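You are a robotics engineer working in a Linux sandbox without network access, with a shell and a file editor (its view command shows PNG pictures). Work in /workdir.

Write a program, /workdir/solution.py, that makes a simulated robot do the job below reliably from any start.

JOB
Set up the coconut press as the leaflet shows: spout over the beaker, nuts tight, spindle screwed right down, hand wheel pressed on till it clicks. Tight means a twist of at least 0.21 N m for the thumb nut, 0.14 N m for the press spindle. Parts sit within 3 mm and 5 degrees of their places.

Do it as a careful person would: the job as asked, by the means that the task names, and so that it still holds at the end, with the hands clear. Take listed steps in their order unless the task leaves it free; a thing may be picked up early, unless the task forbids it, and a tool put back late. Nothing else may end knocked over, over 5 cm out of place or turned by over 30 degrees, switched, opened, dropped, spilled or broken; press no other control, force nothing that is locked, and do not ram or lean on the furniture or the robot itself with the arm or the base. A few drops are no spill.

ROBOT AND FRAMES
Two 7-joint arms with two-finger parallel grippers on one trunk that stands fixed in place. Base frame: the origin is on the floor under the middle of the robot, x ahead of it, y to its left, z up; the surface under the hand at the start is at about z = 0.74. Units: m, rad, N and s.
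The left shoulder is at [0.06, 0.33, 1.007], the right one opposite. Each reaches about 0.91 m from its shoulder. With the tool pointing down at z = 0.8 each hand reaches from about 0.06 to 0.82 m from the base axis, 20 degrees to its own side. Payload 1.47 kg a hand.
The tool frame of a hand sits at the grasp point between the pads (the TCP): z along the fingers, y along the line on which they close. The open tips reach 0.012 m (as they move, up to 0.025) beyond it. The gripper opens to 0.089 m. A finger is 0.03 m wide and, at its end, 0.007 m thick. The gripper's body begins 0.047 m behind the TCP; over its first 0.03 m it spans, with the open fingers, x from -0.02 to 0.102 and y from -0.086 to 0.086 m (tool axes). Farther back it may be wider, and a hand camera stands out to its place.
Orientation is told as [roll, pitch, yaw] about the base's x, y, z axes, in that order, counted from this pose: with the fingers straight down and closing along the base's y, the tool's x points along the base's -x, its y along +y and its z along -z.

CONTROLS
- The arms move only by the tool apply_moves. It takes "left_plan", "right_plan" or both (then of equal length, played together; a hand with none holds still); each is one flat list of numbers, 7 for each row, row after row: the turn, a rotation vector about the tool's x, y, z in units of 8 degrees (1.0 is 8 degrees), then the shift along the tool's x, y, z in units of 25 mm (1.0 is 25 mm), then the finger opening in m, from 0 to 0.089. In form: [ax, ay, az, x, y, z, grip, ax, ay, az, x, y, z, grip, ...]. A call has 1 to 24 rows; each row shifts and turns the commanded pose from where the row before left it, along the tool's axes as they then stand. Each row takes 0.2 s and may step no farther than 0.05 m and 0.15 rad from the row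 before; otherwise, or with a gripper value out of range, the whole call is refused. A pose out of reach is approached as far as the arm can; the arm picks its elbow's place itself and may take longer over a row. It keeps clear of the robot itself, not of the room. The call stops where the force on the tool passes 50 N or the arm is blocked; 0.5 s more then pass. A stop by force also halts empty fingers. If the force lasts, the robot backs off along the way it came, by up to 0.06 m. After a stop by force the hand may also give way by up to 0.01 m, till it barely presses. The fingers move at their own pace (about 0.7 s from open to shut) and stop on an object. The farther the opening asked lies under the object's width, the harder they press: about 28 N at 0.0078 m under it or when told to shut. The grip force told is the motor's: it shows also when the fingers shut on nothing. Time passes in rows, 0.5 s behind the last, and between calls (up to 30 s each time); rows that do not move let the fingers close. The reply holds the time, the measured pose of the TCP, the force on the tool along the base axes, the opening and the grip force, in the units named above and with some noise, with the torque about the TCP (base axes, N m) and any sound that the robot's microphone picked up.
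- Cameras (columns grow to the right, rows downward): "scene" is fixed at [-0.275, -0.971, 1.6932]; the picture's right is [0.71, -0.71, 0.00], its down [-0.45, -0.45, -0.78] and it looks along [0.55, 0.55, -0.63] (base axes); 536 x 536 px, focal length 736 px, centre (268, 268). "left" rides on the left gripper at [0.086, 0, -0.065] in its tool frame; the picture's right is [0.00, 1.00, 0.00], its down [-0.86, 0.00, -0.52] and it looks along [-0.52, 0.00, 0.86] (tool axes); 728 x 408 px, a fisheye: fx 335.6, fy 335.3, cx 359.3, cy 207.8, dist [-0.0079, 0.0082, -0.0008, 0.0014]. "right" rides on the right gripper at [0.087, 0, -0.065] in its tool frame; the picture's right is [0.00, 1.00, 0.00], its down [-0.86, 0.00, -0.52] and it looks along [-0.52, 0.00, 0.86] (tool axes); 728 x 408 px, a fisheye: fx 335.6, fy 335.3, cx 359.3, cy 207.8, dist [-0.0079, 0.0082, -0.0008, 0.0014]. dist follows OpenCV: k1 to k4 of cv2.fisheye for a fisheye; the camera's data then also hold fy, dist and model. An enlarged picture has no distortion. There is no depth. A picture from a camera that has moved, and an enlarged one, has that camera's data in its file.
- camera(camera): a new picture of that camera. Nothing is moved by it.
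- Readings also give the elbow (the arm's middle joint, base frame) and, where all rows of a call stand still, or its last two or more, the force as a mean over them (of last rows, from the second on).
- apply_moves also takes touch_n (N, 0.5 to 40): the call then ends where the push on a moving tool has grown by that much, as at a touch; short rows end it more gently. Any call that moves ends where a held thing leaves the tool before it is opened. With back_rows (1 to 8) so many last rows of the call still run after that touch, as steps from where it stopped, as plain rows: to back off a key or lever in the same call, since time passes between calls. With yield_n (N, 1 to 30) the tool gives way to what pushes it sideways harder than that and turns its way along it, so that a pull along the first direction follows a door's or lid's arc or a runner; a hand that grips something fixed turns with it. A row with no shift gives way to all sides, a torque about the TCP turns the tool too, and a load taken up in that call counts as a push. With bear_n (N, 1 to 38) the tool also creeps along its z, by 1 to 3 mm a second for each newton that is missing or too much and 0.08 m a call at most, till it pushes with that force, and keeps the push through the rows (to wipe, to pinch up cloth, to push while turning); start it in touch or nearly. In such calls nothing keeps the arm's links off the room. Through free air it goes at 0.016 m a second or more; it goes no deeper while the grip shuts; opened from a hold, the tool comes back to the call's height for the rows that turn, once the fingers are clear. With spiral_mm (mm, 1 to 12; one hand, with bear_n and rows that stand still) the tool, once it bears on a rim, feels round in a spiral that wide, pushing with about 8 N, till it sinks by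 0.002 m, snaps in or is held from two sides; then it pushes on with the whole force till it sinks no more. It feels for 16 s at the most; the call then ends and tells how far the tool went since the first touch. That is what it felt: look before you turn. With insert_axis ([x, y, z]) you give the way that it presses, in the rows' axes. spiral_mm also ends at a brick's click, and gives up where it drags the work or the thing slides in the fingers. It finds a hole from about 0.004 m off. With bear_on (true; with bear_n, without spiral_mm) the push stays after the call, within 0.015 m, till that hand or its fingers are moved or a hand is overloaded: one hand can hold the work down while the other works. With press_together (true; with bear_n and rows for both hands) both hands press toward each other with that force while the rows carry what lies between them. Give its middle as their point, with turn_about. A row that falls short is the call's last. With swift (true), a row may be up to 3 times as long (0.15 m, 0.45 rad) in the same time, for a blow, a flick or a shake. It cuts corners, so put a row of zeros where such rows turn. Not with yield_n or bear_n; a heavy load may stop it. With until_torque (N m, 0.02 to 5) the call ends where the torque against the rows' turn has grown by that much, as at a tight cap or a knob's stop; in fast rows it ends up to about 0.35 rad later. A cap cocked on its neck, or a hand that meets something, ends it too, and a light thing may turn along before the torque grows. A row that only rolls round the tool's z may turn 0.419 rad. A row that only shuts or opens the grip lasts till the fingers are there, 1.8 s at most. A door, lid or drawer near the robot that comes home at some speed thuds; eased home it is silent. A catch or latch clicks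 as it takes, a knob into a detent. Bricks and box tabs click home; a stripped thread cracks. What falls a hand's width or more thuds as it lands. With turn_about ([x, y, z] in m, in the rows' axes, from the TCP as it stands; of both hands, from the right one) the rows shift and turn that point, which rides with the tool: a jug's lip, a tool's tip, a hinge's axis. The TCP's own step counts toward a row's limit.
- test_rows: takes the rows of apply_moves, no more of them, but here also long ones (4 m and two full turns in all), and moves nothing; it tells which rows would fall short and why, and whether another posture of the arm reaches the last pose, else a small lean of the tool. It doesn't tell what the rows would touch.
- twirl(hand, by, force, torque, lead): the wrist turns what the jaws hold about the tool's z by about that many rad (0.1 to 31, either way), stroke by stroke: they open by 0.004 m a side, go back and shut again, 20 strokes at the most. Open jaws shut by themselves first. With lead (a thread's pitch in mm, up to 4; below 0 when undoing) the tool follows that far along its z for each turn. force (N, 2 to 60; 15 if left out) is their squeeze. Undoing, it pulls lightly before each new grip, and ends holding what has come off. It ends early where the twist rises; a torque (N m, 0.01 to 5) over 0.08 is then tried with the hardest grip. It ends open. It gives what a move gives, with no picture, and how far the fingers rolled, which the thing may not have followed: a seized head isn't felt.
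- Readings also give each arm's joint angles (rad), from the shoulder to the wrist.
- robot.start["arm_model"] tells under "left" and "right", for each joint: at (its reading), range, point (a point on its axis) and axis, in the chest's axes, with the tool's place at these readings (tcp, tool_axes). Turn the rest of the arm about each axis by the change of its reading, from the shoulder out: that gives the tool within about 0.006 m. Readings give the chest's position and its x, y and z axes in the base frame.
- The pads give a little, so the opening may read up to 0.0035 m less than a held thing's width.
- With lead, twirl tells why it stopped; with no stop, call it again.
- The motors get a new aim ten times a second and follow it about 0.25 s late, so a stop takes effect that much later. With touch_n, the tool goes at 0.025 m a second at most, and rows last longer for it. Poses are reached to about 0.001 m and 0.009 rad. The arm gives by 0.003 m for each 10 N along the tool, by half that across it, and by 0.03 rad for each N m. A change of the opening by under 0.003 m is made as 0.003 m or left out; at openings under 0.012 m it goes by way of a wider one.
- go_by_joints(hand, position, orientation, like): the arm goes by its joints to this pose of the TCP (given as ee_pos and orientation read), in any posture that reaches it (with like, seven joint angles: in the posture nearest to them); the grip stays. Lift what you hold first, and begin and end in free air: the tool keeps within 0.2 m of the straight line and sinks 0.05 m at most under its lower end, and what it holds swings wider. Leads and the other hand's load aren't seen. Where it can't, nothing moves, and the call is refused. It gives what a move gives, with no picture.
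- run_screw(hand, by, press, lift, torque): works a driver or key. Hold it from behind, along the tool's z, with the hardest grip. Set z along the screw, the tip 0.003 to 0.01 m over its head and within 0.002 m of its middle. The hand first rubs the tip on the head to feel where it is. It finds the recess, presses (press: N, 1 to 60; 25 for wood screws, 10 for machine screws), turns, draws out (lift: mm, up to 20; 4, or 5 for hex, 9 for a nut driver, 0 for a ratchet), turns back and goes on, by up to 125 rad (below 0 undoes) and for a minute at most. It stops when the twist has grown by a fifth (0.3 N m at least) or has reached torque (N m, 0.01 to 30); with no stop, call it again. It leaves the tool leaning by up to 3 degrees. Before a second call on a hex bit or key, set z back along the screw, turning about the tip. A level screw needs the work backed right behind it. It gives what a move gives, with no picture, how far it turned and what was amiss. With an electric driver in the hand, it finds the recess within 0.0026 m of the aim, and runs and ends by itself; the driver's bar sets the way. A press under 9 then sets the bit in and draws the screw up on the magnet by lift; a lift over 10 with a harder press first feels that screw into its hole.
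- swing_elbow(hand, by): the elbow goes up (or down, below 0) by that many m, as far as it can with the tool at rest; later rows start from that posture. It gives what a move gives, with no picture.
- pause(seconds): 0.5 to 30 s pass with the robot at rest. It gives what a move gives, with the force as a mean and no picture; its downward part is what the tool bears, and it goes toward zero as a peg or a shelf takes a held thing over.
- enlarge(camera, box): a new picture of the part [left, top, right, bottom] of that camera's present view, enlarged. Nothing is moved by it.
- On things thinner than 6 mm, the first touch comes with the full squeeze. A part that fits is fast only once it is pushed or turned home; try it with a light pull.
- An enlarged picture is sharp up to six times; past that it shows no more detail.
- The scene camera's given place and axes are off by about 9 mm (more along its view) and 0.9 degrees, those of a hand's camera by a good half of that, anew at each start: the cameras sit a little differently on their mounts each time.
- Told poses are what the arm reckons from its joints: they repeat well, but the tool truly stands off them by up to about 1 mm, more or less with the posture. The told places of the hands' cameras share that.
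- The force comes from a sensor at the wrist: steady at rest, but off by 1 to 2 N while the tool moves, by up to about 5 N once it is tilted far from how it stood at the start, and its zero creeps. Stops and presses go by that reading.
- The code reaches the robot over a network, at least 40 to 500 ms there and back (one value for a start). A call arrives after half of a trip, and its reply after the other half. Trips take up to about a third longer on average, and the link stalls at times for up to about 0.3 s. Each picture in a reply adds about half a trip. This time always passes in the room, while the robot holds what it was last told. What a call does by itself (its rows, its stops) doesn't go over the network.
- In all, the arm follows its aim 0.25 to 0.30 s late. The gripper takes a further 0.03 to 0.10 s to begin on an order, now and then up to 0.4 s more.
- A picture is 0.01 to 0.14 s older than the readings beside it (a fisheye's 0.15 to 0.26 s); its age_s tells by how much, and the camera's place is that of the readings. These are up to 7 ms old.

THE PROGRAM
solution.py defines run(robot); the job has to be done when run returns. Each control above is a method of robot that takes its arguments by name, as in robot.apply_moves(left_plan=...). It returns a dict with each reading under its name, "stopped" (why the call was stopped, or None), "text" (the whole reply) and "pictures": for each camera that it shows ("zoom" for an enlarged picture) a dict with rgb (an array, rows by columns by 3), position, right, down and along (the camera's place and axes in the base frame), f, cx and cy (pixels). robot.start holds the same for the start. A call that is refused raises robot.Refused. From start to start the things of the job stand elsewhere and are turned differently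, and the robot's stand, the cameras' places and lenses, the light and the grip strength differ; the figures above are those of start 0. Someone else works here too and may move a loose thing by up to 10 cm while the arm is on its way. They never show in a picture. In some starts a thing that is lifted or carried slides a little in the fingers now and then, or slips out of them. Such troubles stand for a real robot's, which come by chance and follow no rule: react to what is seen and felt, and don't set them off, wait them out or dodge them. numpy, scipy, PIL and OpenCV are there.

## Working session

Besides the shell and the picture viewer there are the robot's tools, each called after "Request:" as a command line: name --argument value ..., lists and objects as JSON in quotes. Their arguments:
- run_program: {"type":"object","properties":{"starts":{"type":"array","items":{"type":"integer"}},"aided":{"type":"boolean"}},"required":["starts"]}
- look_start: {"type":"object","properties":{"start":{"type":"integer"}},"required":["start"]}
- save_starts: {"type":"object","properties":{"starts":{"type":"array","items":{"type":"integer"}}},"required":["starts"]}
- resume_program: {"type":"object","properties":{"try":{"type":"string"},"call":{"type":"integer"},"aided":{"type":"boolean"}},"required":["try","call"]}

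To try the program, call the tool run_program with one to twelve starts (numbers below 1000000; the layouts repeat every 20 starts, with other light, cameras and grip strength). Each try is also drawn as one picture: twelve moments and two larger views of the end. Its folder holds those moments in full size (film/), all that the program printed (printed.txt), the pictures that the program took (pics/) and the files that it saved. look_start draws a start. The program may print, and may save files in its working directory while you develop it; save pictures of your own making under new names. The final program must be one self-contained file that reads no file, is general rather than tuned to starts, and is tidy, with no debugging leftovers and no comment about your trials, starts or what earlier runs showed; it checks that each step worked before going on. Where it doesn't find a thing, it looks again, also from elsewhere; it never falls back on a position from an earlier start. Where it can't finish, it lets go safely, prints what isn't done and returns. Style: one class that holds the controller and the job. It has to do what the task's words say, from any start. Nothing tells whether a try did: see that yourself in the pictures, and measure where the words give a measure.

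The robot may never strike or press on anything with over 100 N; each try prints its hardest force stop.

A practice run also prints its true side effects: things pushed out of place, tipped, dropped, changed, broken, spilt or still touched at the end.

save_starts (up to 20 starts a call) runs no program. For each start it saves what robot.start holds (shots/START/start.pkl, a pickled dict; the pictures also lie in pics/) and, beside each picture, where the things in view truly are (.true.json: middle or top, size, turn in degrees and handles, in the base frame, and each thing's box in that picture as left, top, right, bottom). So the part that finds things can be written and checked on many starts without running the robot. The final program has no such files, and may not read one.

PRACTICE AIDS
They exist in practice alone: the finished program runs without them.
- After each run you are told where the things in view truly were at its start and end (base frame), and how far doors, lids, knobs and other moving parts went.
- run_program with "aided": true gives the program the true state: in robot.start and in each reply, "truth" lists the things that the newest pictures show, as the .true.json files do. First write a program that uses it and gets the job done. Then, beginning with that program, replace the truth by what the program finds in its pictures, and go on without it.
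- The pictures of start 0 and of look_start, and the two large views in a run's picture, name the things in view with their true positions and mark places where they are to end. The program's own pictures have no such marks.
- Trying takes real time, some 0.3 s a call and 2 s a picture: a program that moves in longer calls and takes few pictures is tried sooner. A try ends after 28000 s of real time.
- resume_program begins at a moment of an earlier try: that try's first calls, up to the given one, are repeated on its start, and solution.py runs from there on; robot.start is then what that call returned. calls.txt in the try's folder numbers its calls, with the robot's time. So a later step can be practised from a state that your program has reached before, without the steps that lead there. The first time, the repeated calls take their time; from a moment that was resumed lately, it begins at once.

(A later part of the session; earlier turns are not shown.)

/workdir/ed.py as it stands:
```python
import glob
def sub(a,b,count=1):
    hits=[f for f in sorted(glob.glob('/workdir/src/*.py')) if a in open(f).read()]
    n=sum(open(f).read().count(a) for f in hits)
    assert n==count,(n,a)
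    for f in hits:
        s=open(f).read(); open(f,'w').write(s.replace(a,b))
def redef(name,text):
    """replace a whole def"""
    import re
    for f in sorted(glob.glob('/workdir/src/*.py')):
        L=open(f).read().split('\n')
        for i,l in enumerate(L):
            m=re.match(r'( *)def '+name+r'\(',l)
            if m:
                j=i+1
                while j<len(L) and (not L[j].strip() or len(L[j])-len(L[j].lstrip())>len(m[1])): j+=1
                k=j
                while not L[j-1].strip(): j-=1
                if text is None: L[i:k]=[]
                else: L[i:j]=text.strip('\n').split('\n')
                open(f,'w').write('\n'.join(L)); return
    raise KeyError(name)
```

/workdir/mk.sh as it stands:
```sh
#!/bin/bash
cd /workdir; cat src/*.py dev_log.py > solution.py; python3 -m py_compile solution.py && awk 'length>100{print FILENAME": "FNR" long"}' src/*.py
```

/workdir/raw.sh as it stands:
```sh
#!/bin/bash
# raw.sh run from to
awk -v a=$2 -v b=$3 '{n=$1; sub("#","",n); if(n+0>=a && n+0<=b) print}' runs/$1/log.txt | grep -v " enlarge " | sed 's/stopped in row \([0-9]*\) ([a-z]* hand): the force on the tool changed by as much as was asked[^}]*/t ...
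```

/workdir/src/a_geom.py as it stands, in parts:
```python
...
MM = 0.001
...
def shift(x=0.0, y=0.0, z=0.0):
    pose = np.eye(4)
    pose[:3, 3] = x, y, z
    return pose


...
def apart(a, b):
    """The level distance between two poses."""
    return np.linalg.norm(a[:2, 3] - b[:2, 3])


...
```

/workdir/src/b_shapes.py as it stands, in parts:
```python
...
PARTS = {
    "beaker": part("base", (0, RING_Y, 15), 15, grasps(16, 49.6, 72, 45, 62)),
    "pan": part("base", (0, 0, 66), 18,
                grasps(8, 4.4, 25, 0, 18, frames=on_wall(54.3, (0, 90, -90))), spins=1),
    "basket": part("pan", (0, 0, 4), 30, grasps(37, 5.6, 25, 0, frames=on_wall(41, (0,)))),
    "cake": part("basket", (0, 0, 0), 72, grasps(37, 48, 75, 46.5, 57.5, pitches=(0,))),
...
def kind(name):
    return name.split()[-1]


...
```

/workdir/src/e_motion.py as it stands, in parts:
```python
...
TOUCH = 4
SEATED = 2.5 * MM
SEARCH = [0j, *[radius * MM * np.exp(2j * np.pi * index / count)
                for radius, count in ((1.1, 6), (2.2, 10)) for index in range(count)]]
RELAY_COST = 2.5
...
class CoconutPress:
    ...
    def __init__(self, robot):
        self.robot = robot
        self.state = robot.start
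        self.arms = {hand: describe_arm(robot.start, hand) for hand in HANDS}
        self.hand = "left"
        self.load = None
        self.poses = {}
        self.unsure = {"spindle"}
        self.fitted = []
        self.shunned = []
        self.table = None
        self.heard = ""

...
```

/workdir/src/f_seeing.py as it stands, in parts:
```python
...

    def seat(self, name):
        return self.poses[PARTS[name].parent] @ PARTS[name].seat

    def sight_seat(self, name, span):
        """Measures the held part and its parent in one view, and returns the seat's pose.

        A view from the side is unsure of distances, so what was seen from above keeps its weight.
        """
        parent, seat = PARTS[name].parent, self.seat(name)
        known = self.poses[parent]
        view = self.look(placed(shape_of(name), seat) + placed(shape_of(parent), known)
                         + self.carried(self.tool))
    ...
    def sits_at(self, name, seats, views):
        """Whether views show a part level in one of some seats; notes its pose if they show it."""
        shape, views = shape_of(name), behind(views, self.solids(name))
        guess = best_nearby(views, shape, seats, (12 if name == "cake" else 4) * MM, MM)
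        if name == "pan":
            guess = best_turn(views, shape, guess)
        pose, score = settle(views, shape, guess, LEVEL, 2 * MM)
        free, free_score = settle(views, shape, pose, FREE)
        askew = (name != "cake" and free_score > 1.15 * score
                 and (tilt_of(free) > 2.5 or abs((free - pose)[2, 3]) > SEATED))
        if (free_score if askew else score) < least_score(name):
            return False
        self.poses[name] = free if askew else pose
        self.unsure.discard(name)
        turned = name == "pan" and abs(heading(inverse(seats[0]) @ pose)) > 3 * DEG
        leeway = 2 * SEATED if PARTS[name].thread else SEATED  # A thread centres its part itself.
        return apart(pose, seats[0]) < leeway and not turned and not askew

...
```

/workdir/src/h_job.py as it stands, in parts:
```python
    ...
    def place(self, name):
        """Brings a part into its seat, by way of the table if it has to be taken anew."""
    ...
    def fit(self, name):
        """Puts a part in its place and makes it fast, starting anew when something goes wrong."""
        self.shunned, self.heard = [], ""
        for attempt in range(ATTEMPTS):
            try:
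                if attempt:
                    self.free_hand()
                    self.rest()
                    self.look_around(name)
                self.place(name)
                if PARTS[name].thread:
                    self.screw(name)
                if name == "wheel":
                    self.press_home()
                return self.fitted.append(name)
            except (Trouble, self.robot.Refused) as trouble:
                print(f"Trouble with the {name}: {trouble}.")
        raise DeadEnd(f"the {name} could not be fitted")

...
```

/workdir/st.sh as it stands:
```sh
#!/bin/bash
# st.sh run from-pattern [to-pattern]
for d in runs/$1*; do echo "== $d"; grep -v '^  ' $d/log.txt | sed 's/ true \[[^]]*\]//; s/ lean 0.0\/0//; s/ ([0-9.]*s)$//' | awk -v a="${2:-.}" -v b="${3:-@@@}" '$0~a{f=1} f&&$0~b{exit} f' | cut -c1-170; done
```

Request:
run_program --starts '[210,211,212,213,214,215,216,217,218,219,203,207]'

```text
start 210: the program ran to its end; ended at 1077 s after 549 calls; force stops 0; side effects: none; picture: runs/040_start210/film.png
truly, at the start (base frame, m): coconut press base middle [0.545, 0.026, 0.838], turned -13.0 degrees; milk beaker middle [0.555, 0.194, 0.76], turned 169.0 degrees; spout pan middle [0.595, 0.333, 0.753], turned -169.0 degrees; press basket middle [0.439, 0.537, 0.771], turned -113.0 degrees; grated coconut cake middle [0.418, 0.387, 0.768], turned -99.0 degrees; pressing plate middle [0.333, 0.09, 0.759], turned -69.0 degrees; cross bar middle [0.634, -0.359, 0.75], turned -5.0 degrees; thumb nut middle [0.371, -0.304, 0.748], turned 57.0 degrees; thumb nut middle [0.458, -0.272, 0.748], turned 125.0 degrees; press spindle middle [0.381, -0.145, 0.752], turned 125.0 degrees; hand wheel middle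 [0.643, -0.271, 0.756], turned 84.0 degrees; spindle holder middle [0.525, -0.16, 0.755], turned -90.0 degrees; coconut dish middle [0.418, 0.387, 0.745], turned -99.0 degrees; leaflet middle [0.8, 0.135, 0.873], turned -88.0 degrees
truly, at the end (base frame, m): coconut press base middle [0.545, 0.026, 0.838], turned -13.0 degrees; milk beaker middle [0.53, -0.035, 0.775], turned 7.0 degrees; spout pan middle [0.549, 0.042, 0.819], turned -13.0 degrees; press basket middle [0.552, 0.057, 0.841], turned 130.0 degrees; grated coconut cake middle [0.552, 0.057, 0.834], turned -156.0 degrees; pressing plate middle [0.552, 0.057, 0.877], turned -97.0 degrees; cross bar middle [0.553, 0.056, 0.912], turned -13.0 degrees; thumb nut middle [0.472, 0.075, 0.926], turned 16.0 degrees; thumb nut middle [0.632, 0.038, 0.926], turned -97.0 degrees; press spindle middle [0.553, 0.056, 0.933], turned -66.0 degrees; hand wheel middle [0.553, 0.056, 0.973], turned 115.0 degrees; coconut dish middle [0.418, 0.387, 0.745], turned -99.0 degrees
The press is set up.

start 211: the program ran to its end; ended at 1140 s after 591 calls; force stops 0; side effects: none; picture: runs/040_start211/film.png
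truly, at the start (base frame, m): coconut press base middle [0.546, -0.001, 0.838], turned -95.0 degrees; milk beaker middle [0.393, 0.074, 0.76], turned -172.0 degrees; spout pan middle [0.616, 0.211, 0.753], turned -59.0 degrees; press basket middle [0.639, 0.361, 0.771], turned -86.0 degrees; grated coconut cake middle [0.406, 0.387, 0.768], turned -110.0 degrees; pressing plate middle [0.656, -0.248, 0.759], turned -109.0 degrees; cross bar middle [0.577, -0.146, 0.75], turned 177.0 degrees; thumb nut middle [0.386, -0.2, 0.748], turned -4.0 degrees; thumb nut middle [0.377, -0.354, 0.748], turned 174.0 degrees; press spindle middle [0.432, -0.301, 0.752], turned 109.0 degrees; hand wheel middle [0.53, -0.332, 0.756], turned 133.0 degrees; spindle holder middle [0.525, -0.21, 0.755], turned -90.0 degrees; coconut dish middle [0.406, 0.387, 0.745], turned -110.0 degrees; leaflet middle [0.834, 0.089, 0.873], turned -86.0 degrees
truly, at the end (base frame, m): coconut press base middle [0.546, -0.001, 0.838], turned -95.0 degrees; milk beaker middle [0.483, 0.004, 0.775], turned 139.0 degrees; spout pan middle [0.562, -0.002, 0.819], turned -95.0 degrees; press basket middle [0.578, -0.004, 0.841], turned 134.0 degrees; pressing plate middle [0.579, -0.004, 0.877], turned -84.0 degrees; cross bar middle [0.576, -0.002, 0.912], turned 85.0 degrees; thumb nut middle [0.584, 0.078, 0.926], turned 24.0 degrees; thumb nut middle [0.57, -0.085, 0.926], turned -171.0 degrees; press spindle middle [0.576, -0.002, 0.933], turned 146.0 degrees; hand wheel middle [0.576, -0.002, 0.973], turned 173.0 degrees; coconut dish middle [0.407, 0.386, 0.745], turned -110.0 degrees
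Trouble with the cake: the cake doesn't come up with the fingers.
The press is set up.

start 212: the program ran to its end; ended at 1281 s after 679 calls; force stops 0; side effects: none; picture: runs/040_start212/film.png
truly, at the start (base frame, m): coconut press base middle [0.457, 0.026, 0.838], turned -10.0 degrees; milk beaker middle [0.399, 0.264, 0.76], turned 97.0 degrees; spout pan middle [0.558, 0.294, 0.753], turned -117.0 degrees; press basket middle [0.561, 0.47, 0.771], turned 47.0 degrees; grated coconut cake middle [0.376, 0.42, 0.768], turned -91.0 degrees; pressing plate middle [0.352, -0.176, 0.759], turned -90.0 degrees; cross bar middle [0.608, -0.293, 0.75], turned -63.0 degrees; thumb nut middle [0.365, -0.293, 0.748], turned 86.0 degrees; thumb nut middle [0.366, -0.4, 0.748], turned -33.0 degrees; press spindle middle [0.493, -0.171, 0.756], turned -70.0 degrees; hand wheel middle [0.499, -0.281, 0.756], turned -98.0 degrees; spindle holder middle [0.507, -0.146, 0.755], turned -84.0 degrees
truly, at the end (base frame, m): coconut press base middle [0.457, 0.026, 0.838], turned -10.0 degrees; milk beaker middle [0.447, -0.035, 0.775], turned 12.0 degrees; spout pan middle [0.461, 0.043, 0.819], turned -10.0 degrees; press basket middle [0.465, 0.058, 0.841], turned -38.0 degrees; pressing plate middle [0.465, 0.057, 0.877], turned -85.0 degrees; cross bar middle [0.463, 0.058, 0.912], turned -10.0 degrees; thumb nut middle [0.382, 0.072, 0.926], turned 111.0 degrees; thumb nut middle [0.544, 0.042, 0.926], turned -86.0 degrees; press spindle middle [0.463, 0.058, 0.933], turned -10.0 degrees; hand wheel middle [0.463, 0.058, 0.973], turned -48.0 degrees; coconut dish middle [0.376, 0.42, 0.745], turned -91.0 degrees
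Trouble with the second nut: the second nut is not where it was.
The press is set up.

start 213: the program ran to its end; ended at 1114 s after 559 calls; force stops 0; side effects: none; picture: runs/040_start213/film.png
truly, at the start (base frame, m): coconut press base middle [0.438, -0.04, 0.838], turned -90.0 degrees; milk beaker middle [0.259, 0.173, 0.76], turned 61.0 degrees; spout pan middle [0.401, 0.157, 0.753], turned 108.0 degrees; press basket middle [0.596, 0.308, 0.771], turned -73.0 degrees; grated coconut cake middle [0.313, 0.329, 0.768], turned -102.0 degrees; pressing plate middle [0.272, -0.167, 0.759], turned 82.0 degrees; cross bar middle [0.558, -0.376, 0.75], turned -147.0 degrees; thumb nut middle [0.296, -0.296, 0.748], turned -80.0 degrees; thumb nut middle [0.294, -0.359, 0.748], turned -28.0 degrees; press spindle middle [0.403, -0.181, 0.752], turned 66.0 degrees; hand wheel middle [0.379, -0.471, 0.756], turned 60.0 degrees; spindle holder middle [0.439, -0.252, 0.755], turned -93.0 degrees; leaflet middle [0.751, -0.006, 0.873], turned -94.0 degrees
truly, at the end (base frame, m): coconut press base middle [0.439, -0.04, 0.838], turned -90.0 degrees; milk beaker middle [0.376, -0.04, 0.775], turned 106.0 degrees; spout pan middle [0.456, -0.041, 0.819], turned -90.0 degrees; press basket middle [0.471, -0.041, 0.841], turned -88.0 degrees; grated coconut cake middle [0.472, -0.042, 0.834], turned -163.0 degrees; pressing plate middle [0.472, -0.04, 0.877], turned 96.0 degrees; cross bar middle [0.47, -0.04, 0.912], turned -90.0 degrees; thumb nut middle [0.47, 0.042, 0.926], turned -107.0 degrees; thumb nut middle [0.47, -0.122, 0.926], turned 3.0 degrees; press spindle middle [0.47, -0.04, 0.933], turned -28.0 degrees; hand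 wheel middle [0.47, -0.04, 0.973], turned 120.0 degrees; coconut dish middle [0.313, 0.329, 0.745], turned -102.0 degrees; spindle holder middle [0.439, -0.252, 0.755], turned -93.0 degrees
The press is set up.

start 214: the program ran to its end; ended at 1859 s after 924 calls; force stops 0; side effects: none; picture: runs/040_start214/film.png
truly, at the start (base frame, m): coconut press base middle [0.478, 0.042, 0.838], turned 44.0 degrees; milk beaker middle [0.333, 0.256, 0.76], turned -179.0 degrees; spout pan middle [0.501, 0.278, 0.753], turned -93.0 degrees; press basket middle [0.619, 0.477, 0.771], turned 83.0 degrees; grated coconut cake middle [0.4, 0.45, 0.768], turned -66.0 degrees; pressing plate middle [0.334, -0.451, 0.759], turned -9.0 degrees; cross bar middle [0.637, -0.306, 0.75], turned 134.0 degrees; thumb nut middle [0.377, -0.213, 0.748], turned 144.0 degrees; thumb nut middle [0.36, -0.294, 0.748], turned -116.0 degrees; press spindle middle [0.493, -0.287, 0.752], turned 1.0 degrees; hand wheel middle [0.432, -0.358, 0.756], turned -155.0 degrees; spindle holder middle [0.475, -0.16, 0.755], turned -90.0 degrees; leaflet middle [0.792, 0.032, 0.873], turned -78.0 degrees; coconut dish middle [0.4, 0.45, 0.745], turned -66.0 degrees
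truly, at the end (base frame, m): coconut press base middle [0.478, 0.042, 0.838], turned 45.0 degrees; milk beaker middle [0.523, -0.003, 0.775], turned 137.0 degrees; spout pan middle [0.467, 0.054, 0.819], turned 45.0 degrees; press basket middle [0.456, 0.065, 0.841], turned 53.0 degrees; pressing plate middle [0.456, 0.065, 0.877], turned 107.0 degrees; cross bar middle [0.456, 0.065, 0.912], turned -135.0 degrees; thumb nut middle [0.515, 0.122, 0.926], turned -133.0 degrees; thumb nut middle [0.398, 0.007, 0.926], turned -85.0 degrees; press spindle middle [0.456, 0.065, 0.933], turned -134.0 degrees; hand wheel middle [0.456, 0.065, 0.973], turned -91.0 degrees; coconut dish middle [0.4, 0.45, 0.745], turned -66.0 degrees
Trouble with the pan: the pan is not where it was.
Trouble with the bar: stopped in row 19 (right hand): the held thing left the tool; the commanded pose is now the measured one.
Trouble with the bar: stopped in row 4 (left hand): the held thing left the tool; the commanded pose is now the measured one.
Trouble with the first nut: stopped in row 5 (left hand): the held thing left the tool; the commanded pose is now the measured one.
Trouble with the wheel: stopped in row 5 (right hand): the held thing left the tool; the commanded pose is now the measured one.
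The press is set up.

start 215: the program ran to its end; ended at 1345 s after 649 calls; force stops 0; side effects: none; picture: runs/040_start215/film.png
truly, at the start (base frame, m): coconut press base middle [0.507, 0.014, 0.838], turned -102.0 degrees; milk beaker middle [0.424, 0.199, 0.76], turned 81.0 degrees; spout pan middle [0.585, 0.255, 0.753], turned -92.0 degrees; press basket middle [0.636, 0.393, 0.771], turned -67.0 degrees; grated coconut cake middle [0.411, 0.324, 0.768], turned -80.0 degrees; pressing plate middle [0.418, -0.177, 0.759], turned 176.0 degrees; cross bar middle [0.754, -0.342, 0.75], turned 21.0 degrees; thumb nut middle [0.355, -0.278, 0.748], turned -99.0 degrees; thumb nut middle [0.354, -0.413, 0.748], turned -149.0 degrees; press spindle middle [0.527, -0.106, 0.752], turned -106.0 degrees; hand wheel middle [0.518, -0.365, 0.756], turned -24.0 degrees; coconut dish middle [0.411, 0.324, 0.745], turned -80.0 degrees; spindle holder middle [0.556, -0.186, 0.755], turned -74.0 degrees; leaflet middle [0.781, 0.008, 0.873], turned -91.0 degrees
truly, at the end (base frame, m): coconut press base middle [0.507, 0.014, 0.838], turned -102.0 degrees; milk beaker middle [0.447, 0.028, 0.775], turned 99.0 degrees; spout pan middle [0.525, 0.01, 0.819], turned -102.0 degrees; press basket middle [0.54, 0.007, 0.841], turned -110.0 degrees; pressing plate middle [0.54, 0.007, 0.877], turned 178.0 degrees; cross bar middle [0.538, 0.007, 0.912], turned 78.0 degrees; thumb nut middle [0.556, 0.088, 0.926], turned 147.0 degrees; thumb nut middle [0.521, -0.073, 0.926], turned -128.0 degrees; press spindle middle [0.538, 0.007, 0.933], turned 90.0 degrees; hand wheel middle [0.538, 0.007, 0.973], turned 9.0 degrees; coconut dish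 middle [0.411, 0.324, 0.745], turned -79.0 degrees
Trouble with the pan: the pan is not where it was.
The press is set up.

start 216: the program ran to its end; ended at 1417 s after 655 calls; force stops 0; side effects: none; picture: runs/040_start216/film.png
truly, at the start (base frame, m): coconut press base middle [0.599, 0.025, 0.838], turned -27.0 degrees; milk beaker middle [0.411, 0.14, 0.76], turned -97.0 degrees; spout pan middle [0.669, 0.246, 0.753], turned 180.0 degrees; press basket middle [0.713, 0.447, 0.771], turned 3.0 degrees; grated coconut cake middle [0.531, 0.254, 0.768], turned -84.0 degrees; pressing plate middle [0.403, -0.139, 0.759], turned -84.0 degrees; cross bar middle [0.776, -0.303, 0.75], turned -132.0 degrees; thumb nut middle [0.432, -0.319, 0.748], turned 79.0 degrees; thumb nut middle [0.519, -0.439, 0.748], turned 127.0 degrees; press spindle middle [0.619, -0.14, 0.752], turned 153.0 degrees; hand wheel middle [0.505, -0.299, 0.756], turned 38.0 degrees; coconut dish middle [0.531, 0.254, 0.745], turned -84.0 degrees; spindle holder middle [0.575, -0.21, 0.755], turned -90.0 degrees
truly, at the end (base frame, m): coconut press base middle [0.599, 0.025, 0.838], turned -27.0 degrees; milk beaker middle [0.571, -0.03, 0.775], turned -94.0 degrees; spout pan middle [0.607, 0.04, 0.819], turned -27.0 degrees; press basket middle [0.614, 0.053, 0.841], turned -83.0 degrees; grated coconut cake middle [0.614, 0.053, 0.834], turned -51.0 degrees; pressing plate middle [0.614, 0.053, 0.877], turned -21.0 degrees; cross bar middle [0.614, 0.052, 0.912], turned 153.0 degrees; thumb nut middle [0.54, 0.09, 0.926], turned -20.0 degrees; thumb nut middle [0.686, 0.016, 0.926], turned 10.0 degrees; press spindle middle [0.614, 0.052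, 0.933], turned -62.0 degrees; hand wheel middle [0.614, 0.052, 0.973], turned -168.0 degrees
The press is set up.

start 217: the program ran to its end; ended at 1275 s after 555 calls; force stops 0; side effects: none; picture: runs/040_start217/film.png
truly, at the start (base frame, m): coconut press base middle [0.491, -0.024, 0.838], turned -3.0 degrees; milk beaker middle [0.263, 0.104, 0.76], turned 144.0 degrees; spout pan middle [0.502, 0.186, 0.753], turned -95.0 degrees; press basket middle [0.567, 0.38, 0.771], turned -155.0 degrees; grated coconut cake middle [0.298, 0.243, 0.768], turned -93.0 degrees; pressing plate middle [0.257, -0.027, 0.759], turned -79.0 degrees; cross bar middle [0.571, -0.257, 0.75], turned 163.0 degrees; thumb nut middle [0.259, -0.382, 0.748], turned -45.0 degrees; thumb nut middle [0.427, -0.534, 0.748], turned 93.0 degrees; press spindle middle [0.393, -0.264, 0.753], turned 66.0 degrees; hand wheel middle [0.528, -0.433, 0.756], turned 139.0 degrees; spindle holder middle [0.418, -0.303, 0.755], turned -101.0 degrees; leaflet middle [0.751, 0.032, 0.873], turned -86.0 degrees; coconut dish middle [0.298, 0.243, 0.745], turned -93.0 degrees
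truly, at the end (base frame, m): coconut press base middle [0.491, -0.024, 0.838], turned -3.0 degrees; milk beaker middle [0.488, -0.087, 0.775], turned 171.0 degrees; spout pan middle [0.493, -0.008, 0.819], turned -3.0 degrees; press basket middle [0.495, 0.007, 0.841], turned -96.0 degrees; grated coconut cake middle [0.495, 0.007, 0.834], turned -125.0 degrees; pressing plate middle [0.496, 0.007, 0.877], turned -65.0 degrees; cross bar middle [0.494, 0.007, 0.912], turned 177.0 degrees; thumb nut middle [0.411, 0.011, 0.926], turned 1.0 degrees; thumb nut middle [0.575, 0.003, 0.926], turned 135.0 degrees; press spindle middle [0.494, 0.007, 0.933], turned -15.0 degrees; hand wheel middle [0.494, 0.007, 0.973], turned -163.0 degrees; spindle holder middle [0.418, -0.303, 0.755], turned -101.0 degrees; coconut dish middle [0.298, 0.242, 0.745], turned -93.0 degrees
The press is set up.

start 218: the program ran to its end; ended at 1148 s after 547 calls; force stops 0; side effects: none; picture: runs/040_start218/film.png
truly, at the start (base frame, m): coconut press base middle [0.552, 0.055, 0.838], turned -62.0 degrees; milk beaker middle [0.351, 0.047, 0.76], turned 114.0 degrees; spout pan middle [0.607, 0.286, 0.753], turned -88.0 degrees; press basket middle [0.72, 0.421, 0.771], turned 11.0 degrees; grated coconut cake middle [0.427, 0.294, 0.768], turned -88.0 degrees; pressing plate middle [0.372, -0.155, 0.759], turned -110.0 degrees; cross bar middle [0.649, -0.208, 0.75], turned 110.0 degrees; thumb nut middle [0.374, -0.264, 0.748], turned 143.0 degrees; thumb nut middle [0.446, -0.308, 0.748], turned -46.0 degrees; press spindle middle [0.543, -0.105, 0.752], turned -95.0 degrees; hand wheel middle [0.543, -0.297, 0.756], turned -59.0 degrees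; coconut dish middle [0.427, 0.294, 0.745], turned -88.0 degrees; spindle holder middle [0.492, -0.157, 0.755], turned -58.0 degrees; leaflet middle [0.849, 0.04, 0.873], turned -82.0 degrees
truly, at the end (base frame, m): coconut press base middle [0.552, 0.055, 0.838], turned -62.0 degrees; milk beaker middle [0.497, 0.026, 0.775], turned 81.0 degrees; spout pan middle [0.568, 0.064, 0.819], turned -62.0 degrees; press basket middle [0.581, 0.07, 0.841], turned -111.0 degrees; pressing plate middle [0.581, 0.07, 0.877], turned -65.0 degrees; cross bar middle [0.579, 0.071, 0.912], turned -61.0 degrees; thumb nut middle [0.619, -0.002, 0.926], turned 25.0 degrees; thumb nut middle [0.541, 0.143, 0.926], turned -139.0 degrees; press spindle middle [0.579, 0.071, 0.933], turned -36.0 degrees; hand wheel middle [0.579, 0.071, 0.973], turned -151.0 degrees; coconut dish middle [0.427, 0.294, 0.745], turned -88.0 degrees
The press is set up.

start 219: the program ran to its end; ended at 1293 s after 685 calls; force stops 0; side effects: none; picture: runs/040_start219/film.png
truly, at the start (base frame, m): coconut press base middle [0.573, 0.007, 0.838], turned 167.0 degrees; milk beaker middle [0.39, 0.122, 0.76], turned 125.0 degrees; spout pan middle [0.596, 0.221, 0.753], turned 4.0 degrees; press basket middle [0.724, 0.391, 0.771], turned 158.0 degrees; grated coconut cake middle [0.407, 0.272, 0.768], turned -109.0 degrees; pressing plate middle [0.387, -0.193, 0.759], turned -179.0 degrees; cross bar middle [0.68, -0.27, 0.75], turned 106.0 degrees; thumb nut middle [0.42, -0.288, 0.748], turned 65.0 degrees; thumb nut middle [0.385, -0.378, 0.748], turned -106.0 degrees; press spindle middle [0.525, -0.161, 0.752], turned -20.0 degrees; hand wheel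 middle [0.491, -0.385, 0.756], turned -99.0 degrees; spindle holder middle [0.525, -0.21, 0.755], turned -90.0 degrees; coconut dish middle [0.407, 0.272, 0.745], turned -109.0 degrees; leaflet middle [0.812, 0.073, 0.873], turned -90.0 degrees
truly, at the end (base frame, m): coconut press base middle [0.573, 0.007, 0.838], turned 167.0 degrees; milk beaker middle [0.586, 0.067, 0.775], turned 52.0 degrees; spout pan middle [0.569, -0.01, 0.819], turned 167.0 degrees; press basket middle [0.567, -0.024, 0.841], turned 71.0 degrees; pressing plate middle [0.567, -0.024, 0.877], turned -158.0 degrees; cross bar middle [0.566, -0.024, 0.912], turned 167.0 degrees; thumb nut middle [0.646, -0.042, 0.926], turned -49.0 degrees; thumb nut middle [0.486, -0.006, 0.926], turned -72.0 degrees; press spindle middle [0.566, -0.024, 0.933], turned -144.0 degrees; hand wheel middle [0.566, -0.024, 0.973], turned -36.0 degrees; coconut dish middle [0.407, 0.272, 0.745], turned -109.0 degrees
Trouble with the wheel: stopped in row 3 (right hand): the held thing left the tool; the commanded pose is now the measured one.
The press is set up.

start 203: the program ran to its end; ended at 1058 s after 530 calls; force stops 0; side effects: none; picture: runs/040_start203/film.png
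truly, at the start (base frame, m): coconut press base middle [0.598, -0.03, 0.838], turned -180.0 degrees; milk beaker middle [0.378, 0.148, 0.76], turned 92.0 degrees; spout pan middle [0.568, 0.196, 0.753], turned 98.0 degrees; press basket middle [0.672, 0.443, 0.771], turned 109.0 degrees; grated coconut cake middle [0.525, 0.357, 0.768], turned -80.0 degrees; pressing plate middle [0.417, 0.015, 0.759], turned -124.0 degrees; cross bar middle [0.75, -0.375, 0.75], turned -147.0 degrees; thumb nut middle [0.463, -0.363, 0.748], turned 110.0 degrees; thumb nut middle [0.524, -0.458, 0.748], turned -48.0 degrees; press spindle middle [0.572, -0.182, 0.752], turned 16.0 degrees; hand wheel middle [0.368, -0.182, 0.756], turned -41.0 degrees; coconut dish middle [0.525, 0.357, 0.745], turned -80.0 degrees; spindle holder middle [0.525, -0.26, 0.755], turned -90.0 degrees
truly, at the end (base frame, m): coconut press base middle [0.598, -0.03, 0.838], turned -180.0 degrees; milk beaker middle [0.597, 0.032, 0.775], turned 33.0 degrees; spout pan middle [0.598, -0.047, 0.819], turned -180.0 degrees; press basket middle [0.599, -0.061, 0.841], turned 110.0 degrees; grated coconut cake middle [0.598, -0.062, 0.834], turned -105.0 degrees; pressing plate middle [0.599, -0.062, 0.877], turned -136.0 degrees; cross bar middle [0.598, -0.062, 0.912], turned -180.0 degrees; thumb nut middle [0.68, -0.061, 0.926], turned -22.0 degrees; thumb nut middle [0.516, -0.062, 0.926], turned -18.0 degrees; press spindle middle [0.598, -0.062, 0.933], turned 84.0 degrees; hand wheel middle [0.598, -0.062, 0.973], turned -41.0 degrees; coconut dish middle [0.525, 0.358, 0.745], turned -80.0 degrees; spindle holder middle [0.525, -0.26, 0.755], turned -90.0 degrees
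The press is set up.

start 207: the program ran to its end; ended at 1353 s after 610 calls; force stops 0; side effects: none; picture: runs/040_start207/film.png
truly, at the start (base frame, m): coconut press base middle [0.493, 0.111, 0.838], turned 3.0 degrees; milk beaker middle [0.339, 0.258, 0.76], turned 111.0 degrees; spout pan middle [0.484, 0.31, 0.753], turned -70.0 degrees; press basket middle [0.502, 0.535, 0.771], turned -83.0 degrees; grated coconut cake middle [0.303, 0.426, 0.768], turned -86.0 degrees; pressing plate middle [0.284, 0.163, 0.759], turned -4.0 degrees; cross bar middle [0.54, -0.251, 0.75], turned 98.0 degrees; thumb nut middle [0.304, -0.244, 0.748], turned -87.0 degrees; thumb nut middle [0.333, -0.295, 0.748], turned 88.0 degrees; press spindle middle [0.319, -0.096, 0.752], turned -31.0 degrees; hand wheel middle [0.441, -0.27, 0.756], turned 127.0 degrees; spindle holder middle [0.425, -0.16, 0.755], turned -90.0 degrees; leaflet middle [0.74, 0.179, 0.873], turned -89.0 degrees; coconut dish middle [0.303, 0.426, 0.745], turned -86.0 degrees
truly, at the end (base frame, m): coconut press base middle [0.493, 0.111, 0.838], turned 3.0 degrees; milk beaker middle [0.496, 0.048, 0.775], turned 23.0 degrees; spout pan middle [0.492, 0.128, 0.819], turned 3.0 degrees; press basket middle [0.492, 0.143, 0.841], turned -170.0 degrees; grated coconut cake middle [0.492, 0.144, 0.834], turned -145.0 degrees; pressing plate middle [0.492, 0.144, 0.877], turned 0.0 degrees; cross bar middle [0.491, 0.142, 0.912], turned 3.0 degrees; thumb nut middle [0.573, 0.147, 0.926], turned -113.0 degrees; thumb nut middle [0.409, 0.138, 0.926], turned 34.0 degrees; press spindle middle [0.491, 0.142, 0.933], turned -53.0 degrees; hand wheel middle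 [0.491, 0.142, 0.973], turned 36.0 degrees; coconut dish middle [0.303, 0.426, 0.745], turned -87.0 degrees
Trouble with the pan: stopped in row 4 (left hand): the held thing left the tool; the commanded pose is now the measured one.
The press is set up.
```

View /workdir/runs/040_start214/film.png

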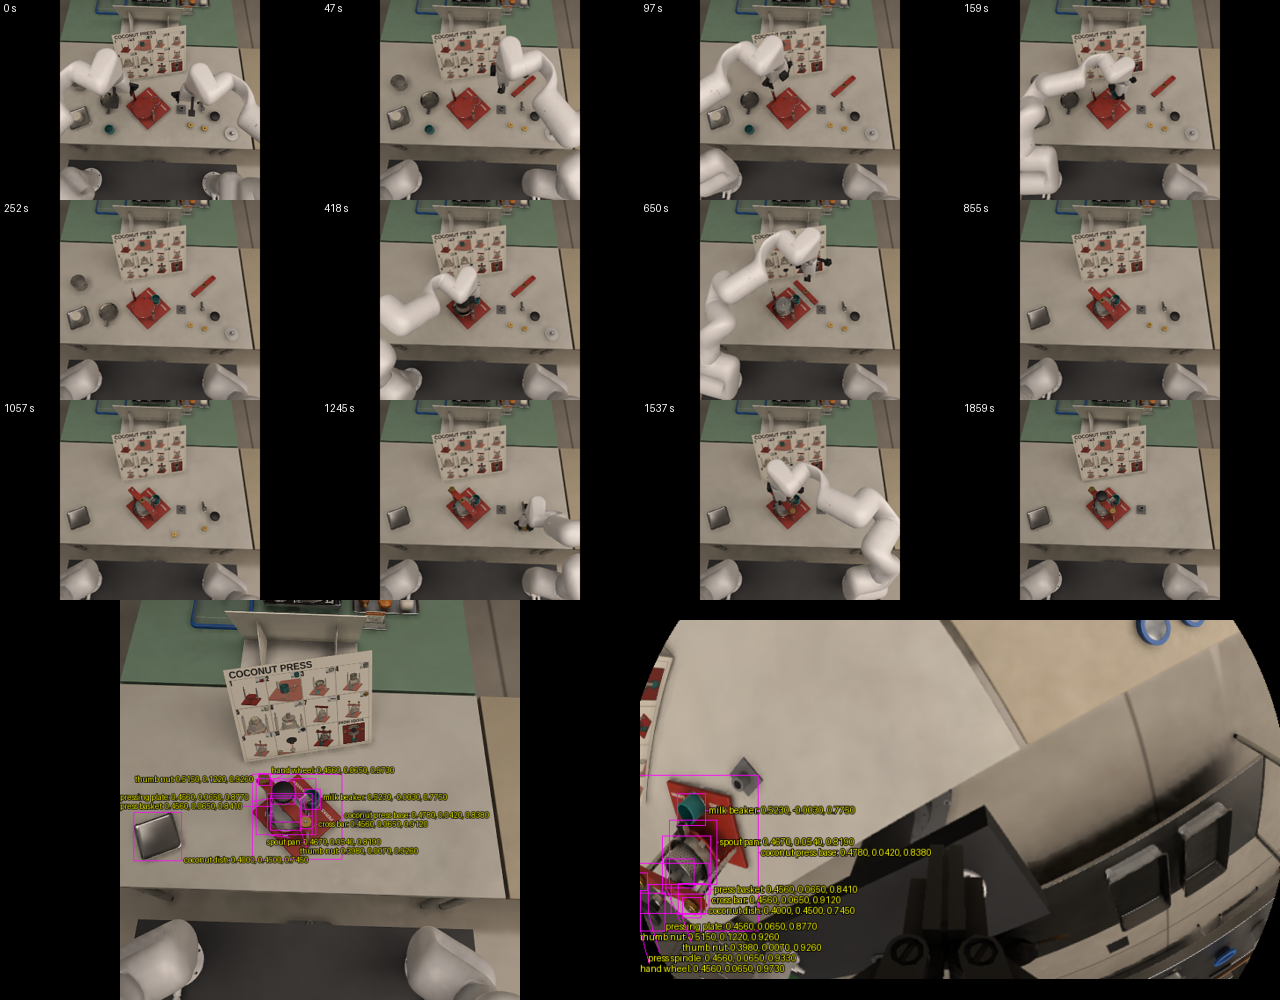

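```bash
cd /workdir; ls runs/040_start214; cat > of.py <<'EOF'
import glob,re,numpy as np
np.set_printoptions(precision=2,suppress=True,linewidth=200)
def vec(s): return np.array([float(x) for x in s.replace(',',' ').split()])
g=lambda k,l:vec(re.search(k+r' \[([^\]]*)\]',l)[1])
A=[]
for f in sorted(glob.glob('runs/03[1236]*/log.txt')):
    L=open(f).read().split('\n')
    try:
        last=lambda n:[l for l in L if f'is_seated {n} True' in l][-1]
        axis=(g('true',last('first nut'))+g('true',last('second nut')))/2*1000
        i=L.index(last('pan')); mb=[l for l in L[:i] if 'measure base' in l][-1]; mh=[l for l in L[:i] if 'measure_hold pan' in l][-1]
        r=np.r_[g('err',mb)[:2],g('err',mh)[:2],g('off',L[i])[:2],g('err',L[i])[:2],*[(g('true',last(n))*1000-axis)[:2] for n in ('basket','cake','plate','bar')]]
        A.append(r)
    except Exception as e: pass
A=np.array(A); print(len(A)); print('base err, hold err, pan off, pan err, basket, cake, plate, bar'); print(A.mean(0)); print(A.std(0))
for k,n in zip((8,10,12),('basket','cake','plate')): print(n,np.sort(np.hypot(A[:,k],A[:,k+1]))[-10:])
EOF
python3 of.py
```

```text
calls.txt
film
film.png
log.txt
pics
printed.txt
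snap.pkl
solution.py
36
base err, hold err, pan off, pan err, basket, cake, plate, bar
[ 0.15  0.05  0.07 -0.07  0.17 -0.08  0.06 -0.03  0.72 -0.24  1.14 -0.18  1.03 -0.07 -2.17  0.46]
[ 0.62  0.92  0.58  0.84  0.41  0.36  0.54  0.76  0.74  0.8   1.05  1.01  0.86  0.91 13.18  2.93]
basket [1.5  1.58 1.58 1.8  2.   2.   2.06 2.06 2.06 2.24]
cake [2.12 2.24 2.55 2.55 2.92 3.04 3.16 3.16 3.16 3.35]
plate [2.06 2.06 2.06 2.06 2.12 2.24 2.24 2.24 2.24 2.5 ]
```

```bash
cd /workdir && cat > of2.py <<'EOF'
import glob,re,numpy as np
np.set_printoptions(precision=2,suppress=True,linewidth=200)
def vec(s): return np.array([float(x) for x in s.replace(',',' ').split()])
g=lambda k,l:vec(re.search(k+r' \[([^\]]*)\]',l)[1])
import sys
for n,par in (('beaker','base'),('pan','base'),('basket','pan'),('cake','basket'),('plate','basket'),('bar','base'),('wheel','bar')):
    A=[]
    for f in sorted(sum([glob.glob(f'runs/{p}*/log.txt') for p in sys.argv[1:]],[])):
        L=open(f).read().split('\n')
        try:
            i=[k for k,l in enumerate(L) if f'measure_hold {n}' in l][1]
            j=[k for k,l in enumerate(L) if f'is_seated {n}' in l and k>i][0]
            mv=[l for l in L[i:j] if ' apply ' in l]
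            if len(mv)>5+(n=='cake') or any('!!' in l for l in L[i:j]): continue
            p=[g(' p',l)[:2] for l in mv]; o=[g(' o',l)[:2]*1000 for l in mv]
            A.append(np.r_[p[1]-p[0],p[2]-p[0],o[1]-o[0],g('off',L[j])[:2]])
        except IndexError as e: pass
    A=np.array(A); print(n,len(A),'stop-aim, next-aim, rot, off',A.mean(0),A.std(0))
EOF
python3 of2.py 03[12369] 04
```

```text
beaker 32 stop-aim, next-aim, rot, off [-0.11 -0.03 -0.12 -0.04  0.03 -0.41  0.14 -0.08] [0.48 0.42 0.38 0.46 1.67 1.3  0.47 0.57]
pan 63 stop-aim, next-aim, rot, off [ 0.06 -0.11 -0.   -0.09  0.73  0.13  0.23 -0.04] [0.38 0.38 0.38 0.38 1.96 1.62 0.38 0.36]
basket 62 stop-aim, next-aim, rot, off [ 0.12 -0.03  0.09 -0.04  0.32  0.63  0.46 -0.1 ] [0.39 0.37 0.41 0.41 1.8  1.72 0.45 0.41]
cake 58 stop-aim, next-aim, rot, off [-0.04  0.07 -0.02  0.11 -0.21  0.22  0.28 -0.17] [0.41 0.36 0.4  0.36 1.58 2.   0.67 0.64]
plate 61 stop-aim, next-aim, rot, off [ 0.04  0.03  0.1   0.02 -0.08 -0.48  0.16 -0.05] [0.37 0.39 0.37 0.38 2.36 1.43 0.45 0.43]
bar 57 stop-aim, next-aim, rot, off [ 0.03 -0.04  0.04  0.01 -0.02  0.53  0.18  0.01] [0.33 0.44 0.32 0.42 1.38 2.43 0.45 0.34]
wheel 44 stop-aim, next-aim, rot, off [ 0.32  0.2   0.35  0.16  0.09  0.02 -0.37 -0.04] [0.34 0.39 0.35 0.34 1.83 2.21 0.42 0.54]
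```

```bash
cd /workdir && for p in "211:doesn't come up"; do s=${p%%:*}; n=$(grep "${p#*:}" runs/040_start$s/log.txt | head -1 | cut -d' ' -f1 | tr -d '#'); echo "== $s $n"; ./raw.sh 040_start$s $((n-6)) $((n)) 230; done; ./st.sh 040_start214 | grep "inspect\|find_again\|!! place\|RELAY" | cut -c1-120; ./st.sh 039_start206 "> place cake" "> place plate" | cut -c1-140; for d in runs/040*; do echo $d $(grep "< sink" $d/log.txt | cut -d' ' -f4); done
```

```text
== 211 164
  #158 t305 l  p [406.2 387.1  64.8] o [0.0, 0.002, -2.88] F [-0.5, -0.3, 1.5] M [0.01, -0.01, 0.01] g 45.6 9.3 
  #159 t306 l {'touch_n': 12} p [406.7 387.3  68.1] o [0.0, 0.0, -2.88] F [0.0, 0.2, -1.1] M [0.0, -0.01, 0.01] g 46.8 5.0 {'stopped': 'stopped in row 2 (left hand): the held thing left the tool; the commanded pose is now the meas
  #160 t307 l {'touch_n': 12} p [406.5 387.6  68.8] o [0.0, 0.0, -2.88] F [0.2, 0.1, -0.4] M [0.0, 0.02, 0.0] g 49.1 7.6 {'stopped': 'stopped in row 2 (left hand): the held thing left the tool; the commanded pose is now the measur
  #161 t308 l {'touch_n': 12} p [407.1 387.2  69.4] o [0.0, 0.0, -2.88] F [0.1, 0.1, -0.2] M [0.0, -0.02, 0.0] g 43.7 19.2 
  #162 t309 l  p [406.6 387.5  68.8] o [0.0, -0.002, -2.88] F [-0.1, 0.0, -0.4] M [0.02, -0.02, 0.0] g 57.3 0.0 
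  #163 t310 l  p [406.6 387.4  68.8] o [0.0, -0.002, -2.88] F [-0.1, -0.2, -0.4] M [0.04, -0.01, 0.0] g 88.9 0.1 
  #164 t313 l  p [406.5 387.  144.2] o [0.0, 0.0, -2.88] F [-0.4, -0.1, -0.6] M [0.01, -0.06, 0.0] g 88.9 0.1 
#164 !! place the cake doesn't come up with the fingers
#164 t313/331 > free_hand 
#100 !! place the pan is not where it was
#132 t241/250 > find_again pan
#143 < inspect 0.05 at [503.7 278.7] tilt 32 at [500.3 283.2  44. ] lean 31.5
#165 < inspect 0.58 at [439.9 275. ] tilt 0 at [439.5 274.9   0. ] lean 0.0
#282 !! place stopped in row 19 (right hand): the held thing left the tool; the commanded pose is now the measured one
#316 t603/583 > find_again bar
#325 < inspect 0.76 at [571.1 -50.2] tilt 0 at [585.5 -62.6   0. ] lean 0.0
#336 !! place stopped in row 4 (left hand): the held thing left the tool; the commanded pose is now the measured one
#369 t719/680 > find_again bar
#379 < inspect 0.85 at [590.  -57.8] tilt 0 at [590.3 -57.4   0. ] lean 0.0
#419 !! place stopped in row 5 (left hand): the held thing left the tool; the commanded pose is now the measured one
#453 t894/820 > find_again first nut
#461 < inspect 0.08 at [ 457.8 -149. ] tilt 105 at [ 457.2 -148.    23.5] lean 75.4
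#483 < inspect 0.66 at [ 378.7 -207.1] tilt 180 at [ 378.1 -206.5   16. ] lean 0.0
#483 < plan first nut left grasp 20 cost 1.74 take -150 give 90 RELAY [ 332.  -114.   758.4]90
#504 t1022/930 > find_again first nut
#516 < inspect 0.61 at [ 338.3 -113.9] tilt 6 at [ 319.7 -116.9    0.3] lean 6.2
#692 t1385/1294 > find_again spindle
#702 < inspect 0.32 at [ 496.9 -285. ] tilt 81 at [ 528.9 -290.6    5.8] lean 81.0
#702 < plan spindle right grasp 1 cost 2.75 take 0 give -90 RELAY [ 603.  -362.4  746.8]81
#717 t1437/1331 > find_again spindle
#726 < inspect 0.28 at [ 603.  -331.5] tilt 81 at [ 599.7 -363.3    5.8] lean 81.0
#817 !! place stopped in row 5 (right hand): the held thing left the tool; the commanded pose is now the measured one
#851 t1692/1541 > find_again wheel
#864 < inspect 0.01 at [ 444. -248.] tilt 16 at [ 443.6 -265.1    5.5] lean 16.0
#887 < inspect 0.66 at [ 435.8 -321.1] tilt 0 at [ 435.2 -321.2    0. ] lean 0.0
== runs/039_start206
#141 t302/313 > place cake
#141 < plan cake left grasp 0 cost 1.24 take 0 give 60 
#146 < measure cake 0.65 at [449.5 288.3   4. ] lean 0.0
#149 < measure cake 0.51 at [449.1 288.2   4. ] lean 0.0
#156 < measure_hold cake 0.62 slid [-1.1  0.   0.5] [ 0. -0. -0.] at [573.9 -61.4 153.8] lean 0.2
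#156 < measure basket 0.72 at [573.8 -61.2  70. ] lean 0.0
#159 < measure_hold cake 0.63 slid [-1.1  0.4  0.9] [ 0.  -0.1 -0. ] at [573.6 -61.3 141.3] lean 0.2
#159 < measure basket 0.70 at [573.9 -61.4  70. ] lean 0.0
#175 < is_seated cake False off [-1.5 -2.2  0. ] ['0.77 z70.0 l0.0', '0.78 z69.9 l0.5'] at [572.4 -63.6  70. ] lean 0.0
#175 t368/367 > centre_cake 
#203 < is_seated cake False off [-1.4 -2.1  0. ] ['0.79 z70.0 l0.0', '0.79 z70.5 l0.6'] at [572.5 -63.5  70. ] lean 0.0
#203 t421/404 > centre_cake 
#235 < is_seated cake True off [-0.  -0.4  0. ] ['0.76 z70.0 l0.0', '0.76 z70.7 l0.6'] at [573.9 -61.8  70. ] lean 0.0
runs/040_start203 0.0 -0.5 -0.9 -0.5 0.4 0.9 0.3 0.5 1.6
runs/040_start207 0.2 -0.3 0.2 -1.3 0.9 7.8 0.4 0.7 -0.3 0.2
runs/040_start210 2.9 2.5 -0.3 0.3 -1.6 -0.1 0.1 -0.1 0.2 1.3
runs/040_start211 2.4 -0.3 -0.3 -1.1 -0.2 -0.0 -0.3 6.7 0.9 1.7
runs/040_start212 3.9 3.1 3.9 2.6 2.9 3.1 3.8 3.5 4.1 3.3 0.2 -0.4 0.4 -2.2 0.0 0.4 0.1 0.3 0.8
runs/040_start213 2.3 -0.5 0.2 -1.0 -0.2 -0.2 0.2 0.1 1.4
runs/040_start214 0.6 -0.7 0.4 -1.4 0.4 -0.6 0.4 -0.1 0.9
runs/040_start215 2.0 -0.4 -0.3 -1.1 -0.3 0.9 0.8 0.5 0.9
runs/040_start216 2.7 3.2 3.2 3.9 3.3 3.3 2.1 -0.1 0.3 -1.7 0.3 0.1 0.1 0.4 1.1
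runs/040_start217 2.4 -1.1 0.0 -1.4 -0.1 0.7 0.6 0.1 2.3
runs/040_start218 1.9 -0.6 -0.5 -1.9 -0.5 -0.5 0.8 0.2 0.8
runs/040_start219 3.0 0.3 -0.6 0.0 -1.6 -0.2 0.3 0.0 0.2 0.3
```

```bash
cd /workdir && cat > e2.py <<'EOF'
from ed import *
redef('seat','''
    def seat(self, name):
        """A part's place in its parent; a loose part makes up half of that one's offset."""
        part = PARTS[name]
        return shift(*-self.offsets[part.parent] / 2) @ self.poses[part.parent] @ part.seat

    def note_offset(self, name):
        """Notes how far off the press's axis a part sits, so that errors don't add up above it."""
        self.offsets[name] = ((self.poses[name] - self.seat(name))[:2, 3]
                              + self.offsets[PARTS[name].parent] / 2)
''')
sub('''        self.unsure = {"spindle"}
''','''        self.offsets = {part.parent: np.zeros(2) for part in PARTS.values()}
        self.unsure = {"spindle"}
''')
sub('''                self.place(name)
                if PARTS[name].thread:''','''                self.place(name)
                if name in ("pan", "basket"):
                    self.note_offset(name)
                if PARTS[name].thread:''')
sub('''        leeway = 2 * SEATED if PARTS[name].thread else SEATED  # A thread centres its part itself.
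        return apart(pose, seats[0]) < leeway and not turned and not askew''','''        centred = apart(pose, seats[0]) < LEEWAY.get(kind(name), SEATED)
        return centred and not turned and not askew''')
sub('''SEATED = 2.5 * MM
''','''SEATED = 2.5 * MM
LEEWAY = {"cake": 2 * MM, "nut": 5 * MM, "spindle": 5 * MM}  # A thread centres its part itself.
''')
EOF
python3 e2.py && ./mk.sh; ./raw.sh 039_start206 176 196 150; ./raw.sh 039_start206 208 228 150 | tail -9
```

```text
  #176 t371 l  p [559.5 -48.3 300.2] o [0.0, -0.002, -0.749] F [0.0, 0.3, 0.0] M [-0.03, -0.01, -0.01] g 19.6 0.1 
  #177 t377 l  p [572.6 -63.1 300.4] o [0.002, 0.0, 2.477] F [-0.3, 0.6, 0.3] M [-0.07, -0.06, -0.02] g 19.6 0.2 
  #178 t378 l  p [572.5 -63.4 300.5] o [0.0, 0.002, 2.478] F [0.1, 0.4, 0.0] M [-0.04, 0.01, -0.03] g 19.6 0.1 
  #179 t380 l  p [572.5 -63.  217.7] o [0.0, 0.0, 2.478] F [0.1, 0.1, -0.3] M [0.0, 0.01, -0.02] g 19.6 0.0 
  #180 t385 l {'touch_n': 4} p [572.3 -63.5 146.1] o [0.0, 0.0, 2.478] F [0.0, 0.1, -0.1] M [0.01, -0.01, -0.02] g 19.6 0.1 
  #181 t386 l  p [572.3 -63.6 146.4] o [0.0, 0.002, 2.478] F [0.2, 0.1, 0.0] M [0.01, 0.02, -0.02] g 19.6 0.1 
  #182 t387 l  p [572.3 -63.6 146.4] o [0.0, 0.002, 2.478] F [-0.1, 0.2, 0.0] M [0.0, -0.02, -0.02] g 19.6 0.1 
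  #183 t389 l  p [572.2 -63.5 145.1] o [0.0, 0.0, 2.478] F [0.0, 0.2, 0.1] M [-0.01, -0.01, -0.02] g 19.6 0.0 
  #184 t390 l  p [572.3 -63.5 145.3] o [0.0, 0.002, 2.478] F [0.1, 0.3, 0.2] M [-0.02, 0.0, -0.02] g 19.6 0.1 
  #185 t391 l  p [572.4 -63.5 144.1] o [0.0, 0.0, 2.478] F [0.0, 0.4, -0.2] M [-0.03, 0.0, -0.02] g 19.6 0.1 
  #186 t392 l  p [572.5 -63.6 144.3] o [0.0, 0.002, 2.478] F [0.1, 0.3, -0.2] M [-0.03, 0.01, -0.02] g 19.6 0.0 
  #187 t394 l  p [572.5 -63.6 144.3] o [0.0, 0.002, 2.478] F [0.1, 0.3, 0.0] M [-0.02, 0.01, -0.02] g 19.6 0.1 
  #188 t395 l  p [572.4 -63.4 143.4] o [0.0, 0.002, 2.478] F [-0.3, 0.4, 0.7] M [0.0, -0.01, -0.02] g 19.6 0.1 
  #189 t396 l  p [572.4 -63.4 143.4] o [0.0, 0.0, 2.478] F [-0.1, 0.2, 0.0] M [0.01, -0.02, -0.02] g 19.6 0.0 
  #190 t398 l  p [572.3 -63.4 143.3] o [0.0, 0.0, 2.478] F [-0.5, 0.7, 2.5] M [0.05, 0.04, -0.03] g 19.6 0.0 
  #191 t400 l  p [574.  -60.9 142.7] o [0.0, 0.0, 2.478] F [-0.1, 0.2, 0.5] M [0.01, 0.02, -0.03] g 19.6 0.1 
  #192 t403 l  p [573.4 -61.5 217.4] o [0.0, 0.0, 2.478] F [-0.1, 0.2, -0.3] M [-0.01, -0.02, -0.02] g 19.6 0.1 
  #195 t407 l  p [573.8 -61.5 300.5] o [0.0, 0.002, 2.478] F [-0.1, 0.5, 0.0] M [-0.04, -0.01, -0.03] g 19.6 0.2 
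  #196 t410 l  p [569.3 -36.1 299.8] o [-0.002, -0.001, -2.669] F [-0.2, 0.3, 0.1] M [-0.03, -0.03, -0.02] g 19.6 0.2 
  #220 t453 l  p [572.2 -63.4 141.8] o [-0.002, 0.0, 2.473] F [0.0, 0.2, 0.9] M [-0.01, 0.05, -0.01] g 19.6 0.1 
  #221 t455 l  p [572.2 -63.5 141.7] o [-0.002, 0.0, 2.473] F [-0.1, 0.2, 1.6] M [-0.08, -0.02, 0.0] g 19.6 0.2 
  #222 t456 l  p [572.1 -63.5 141. ] o [-0.002, 0.0, 2.473] F [-0.1, 0.6, 0.8] M [-0.1, -0.02, -0.01] g 19.6 0.2 
  #223 t457 l  p [572.1 -63.4 140.6] o [-0.002, 0.0, 2.473] F [-0.3, 0.3, 0.7] M [-0.03, 0.0, -0.02] g 19.6 0.0 
  #224 t458 l  p [572.3 -63.5 140. ] o [-0.002, 0.0, 2.473] F [-0.1, 0.2, 0.6] M [-0.04, -0.01, -0.02] g 19.6 0.2 
  #225 t460 l  p [572.3 -63.6 140.2] o [-0.002, 0.0, 2.473] F [-0.3, 0.2, 0.9] M [-0.02, 0.01, -0.01] g 19.6 0.4 
  #226 t461 l  p [572.3 -63.6 139.6] o [-0.002, 0.0, 2.473] F [-0.3, 0.4, 1.4] M [-0.08, -0.03, -0.02] g 19.6 0.2 
  #227 t462 l  p [572.  -63.5 139.1] o [-0.002, 0.0, 2.473] F [-0.2, 0.2, 1.4] M [-0.03, 0.0, -0.03] g 19.6 0.0 
  #228 t464 l  p [572.1 -63.5 139.2] o [-0.002, 0.0, 2.473] F [-0.5, 0.4, 1.5] M [-0.04, 0.01, -0.02] g 19.6 0.0 
```

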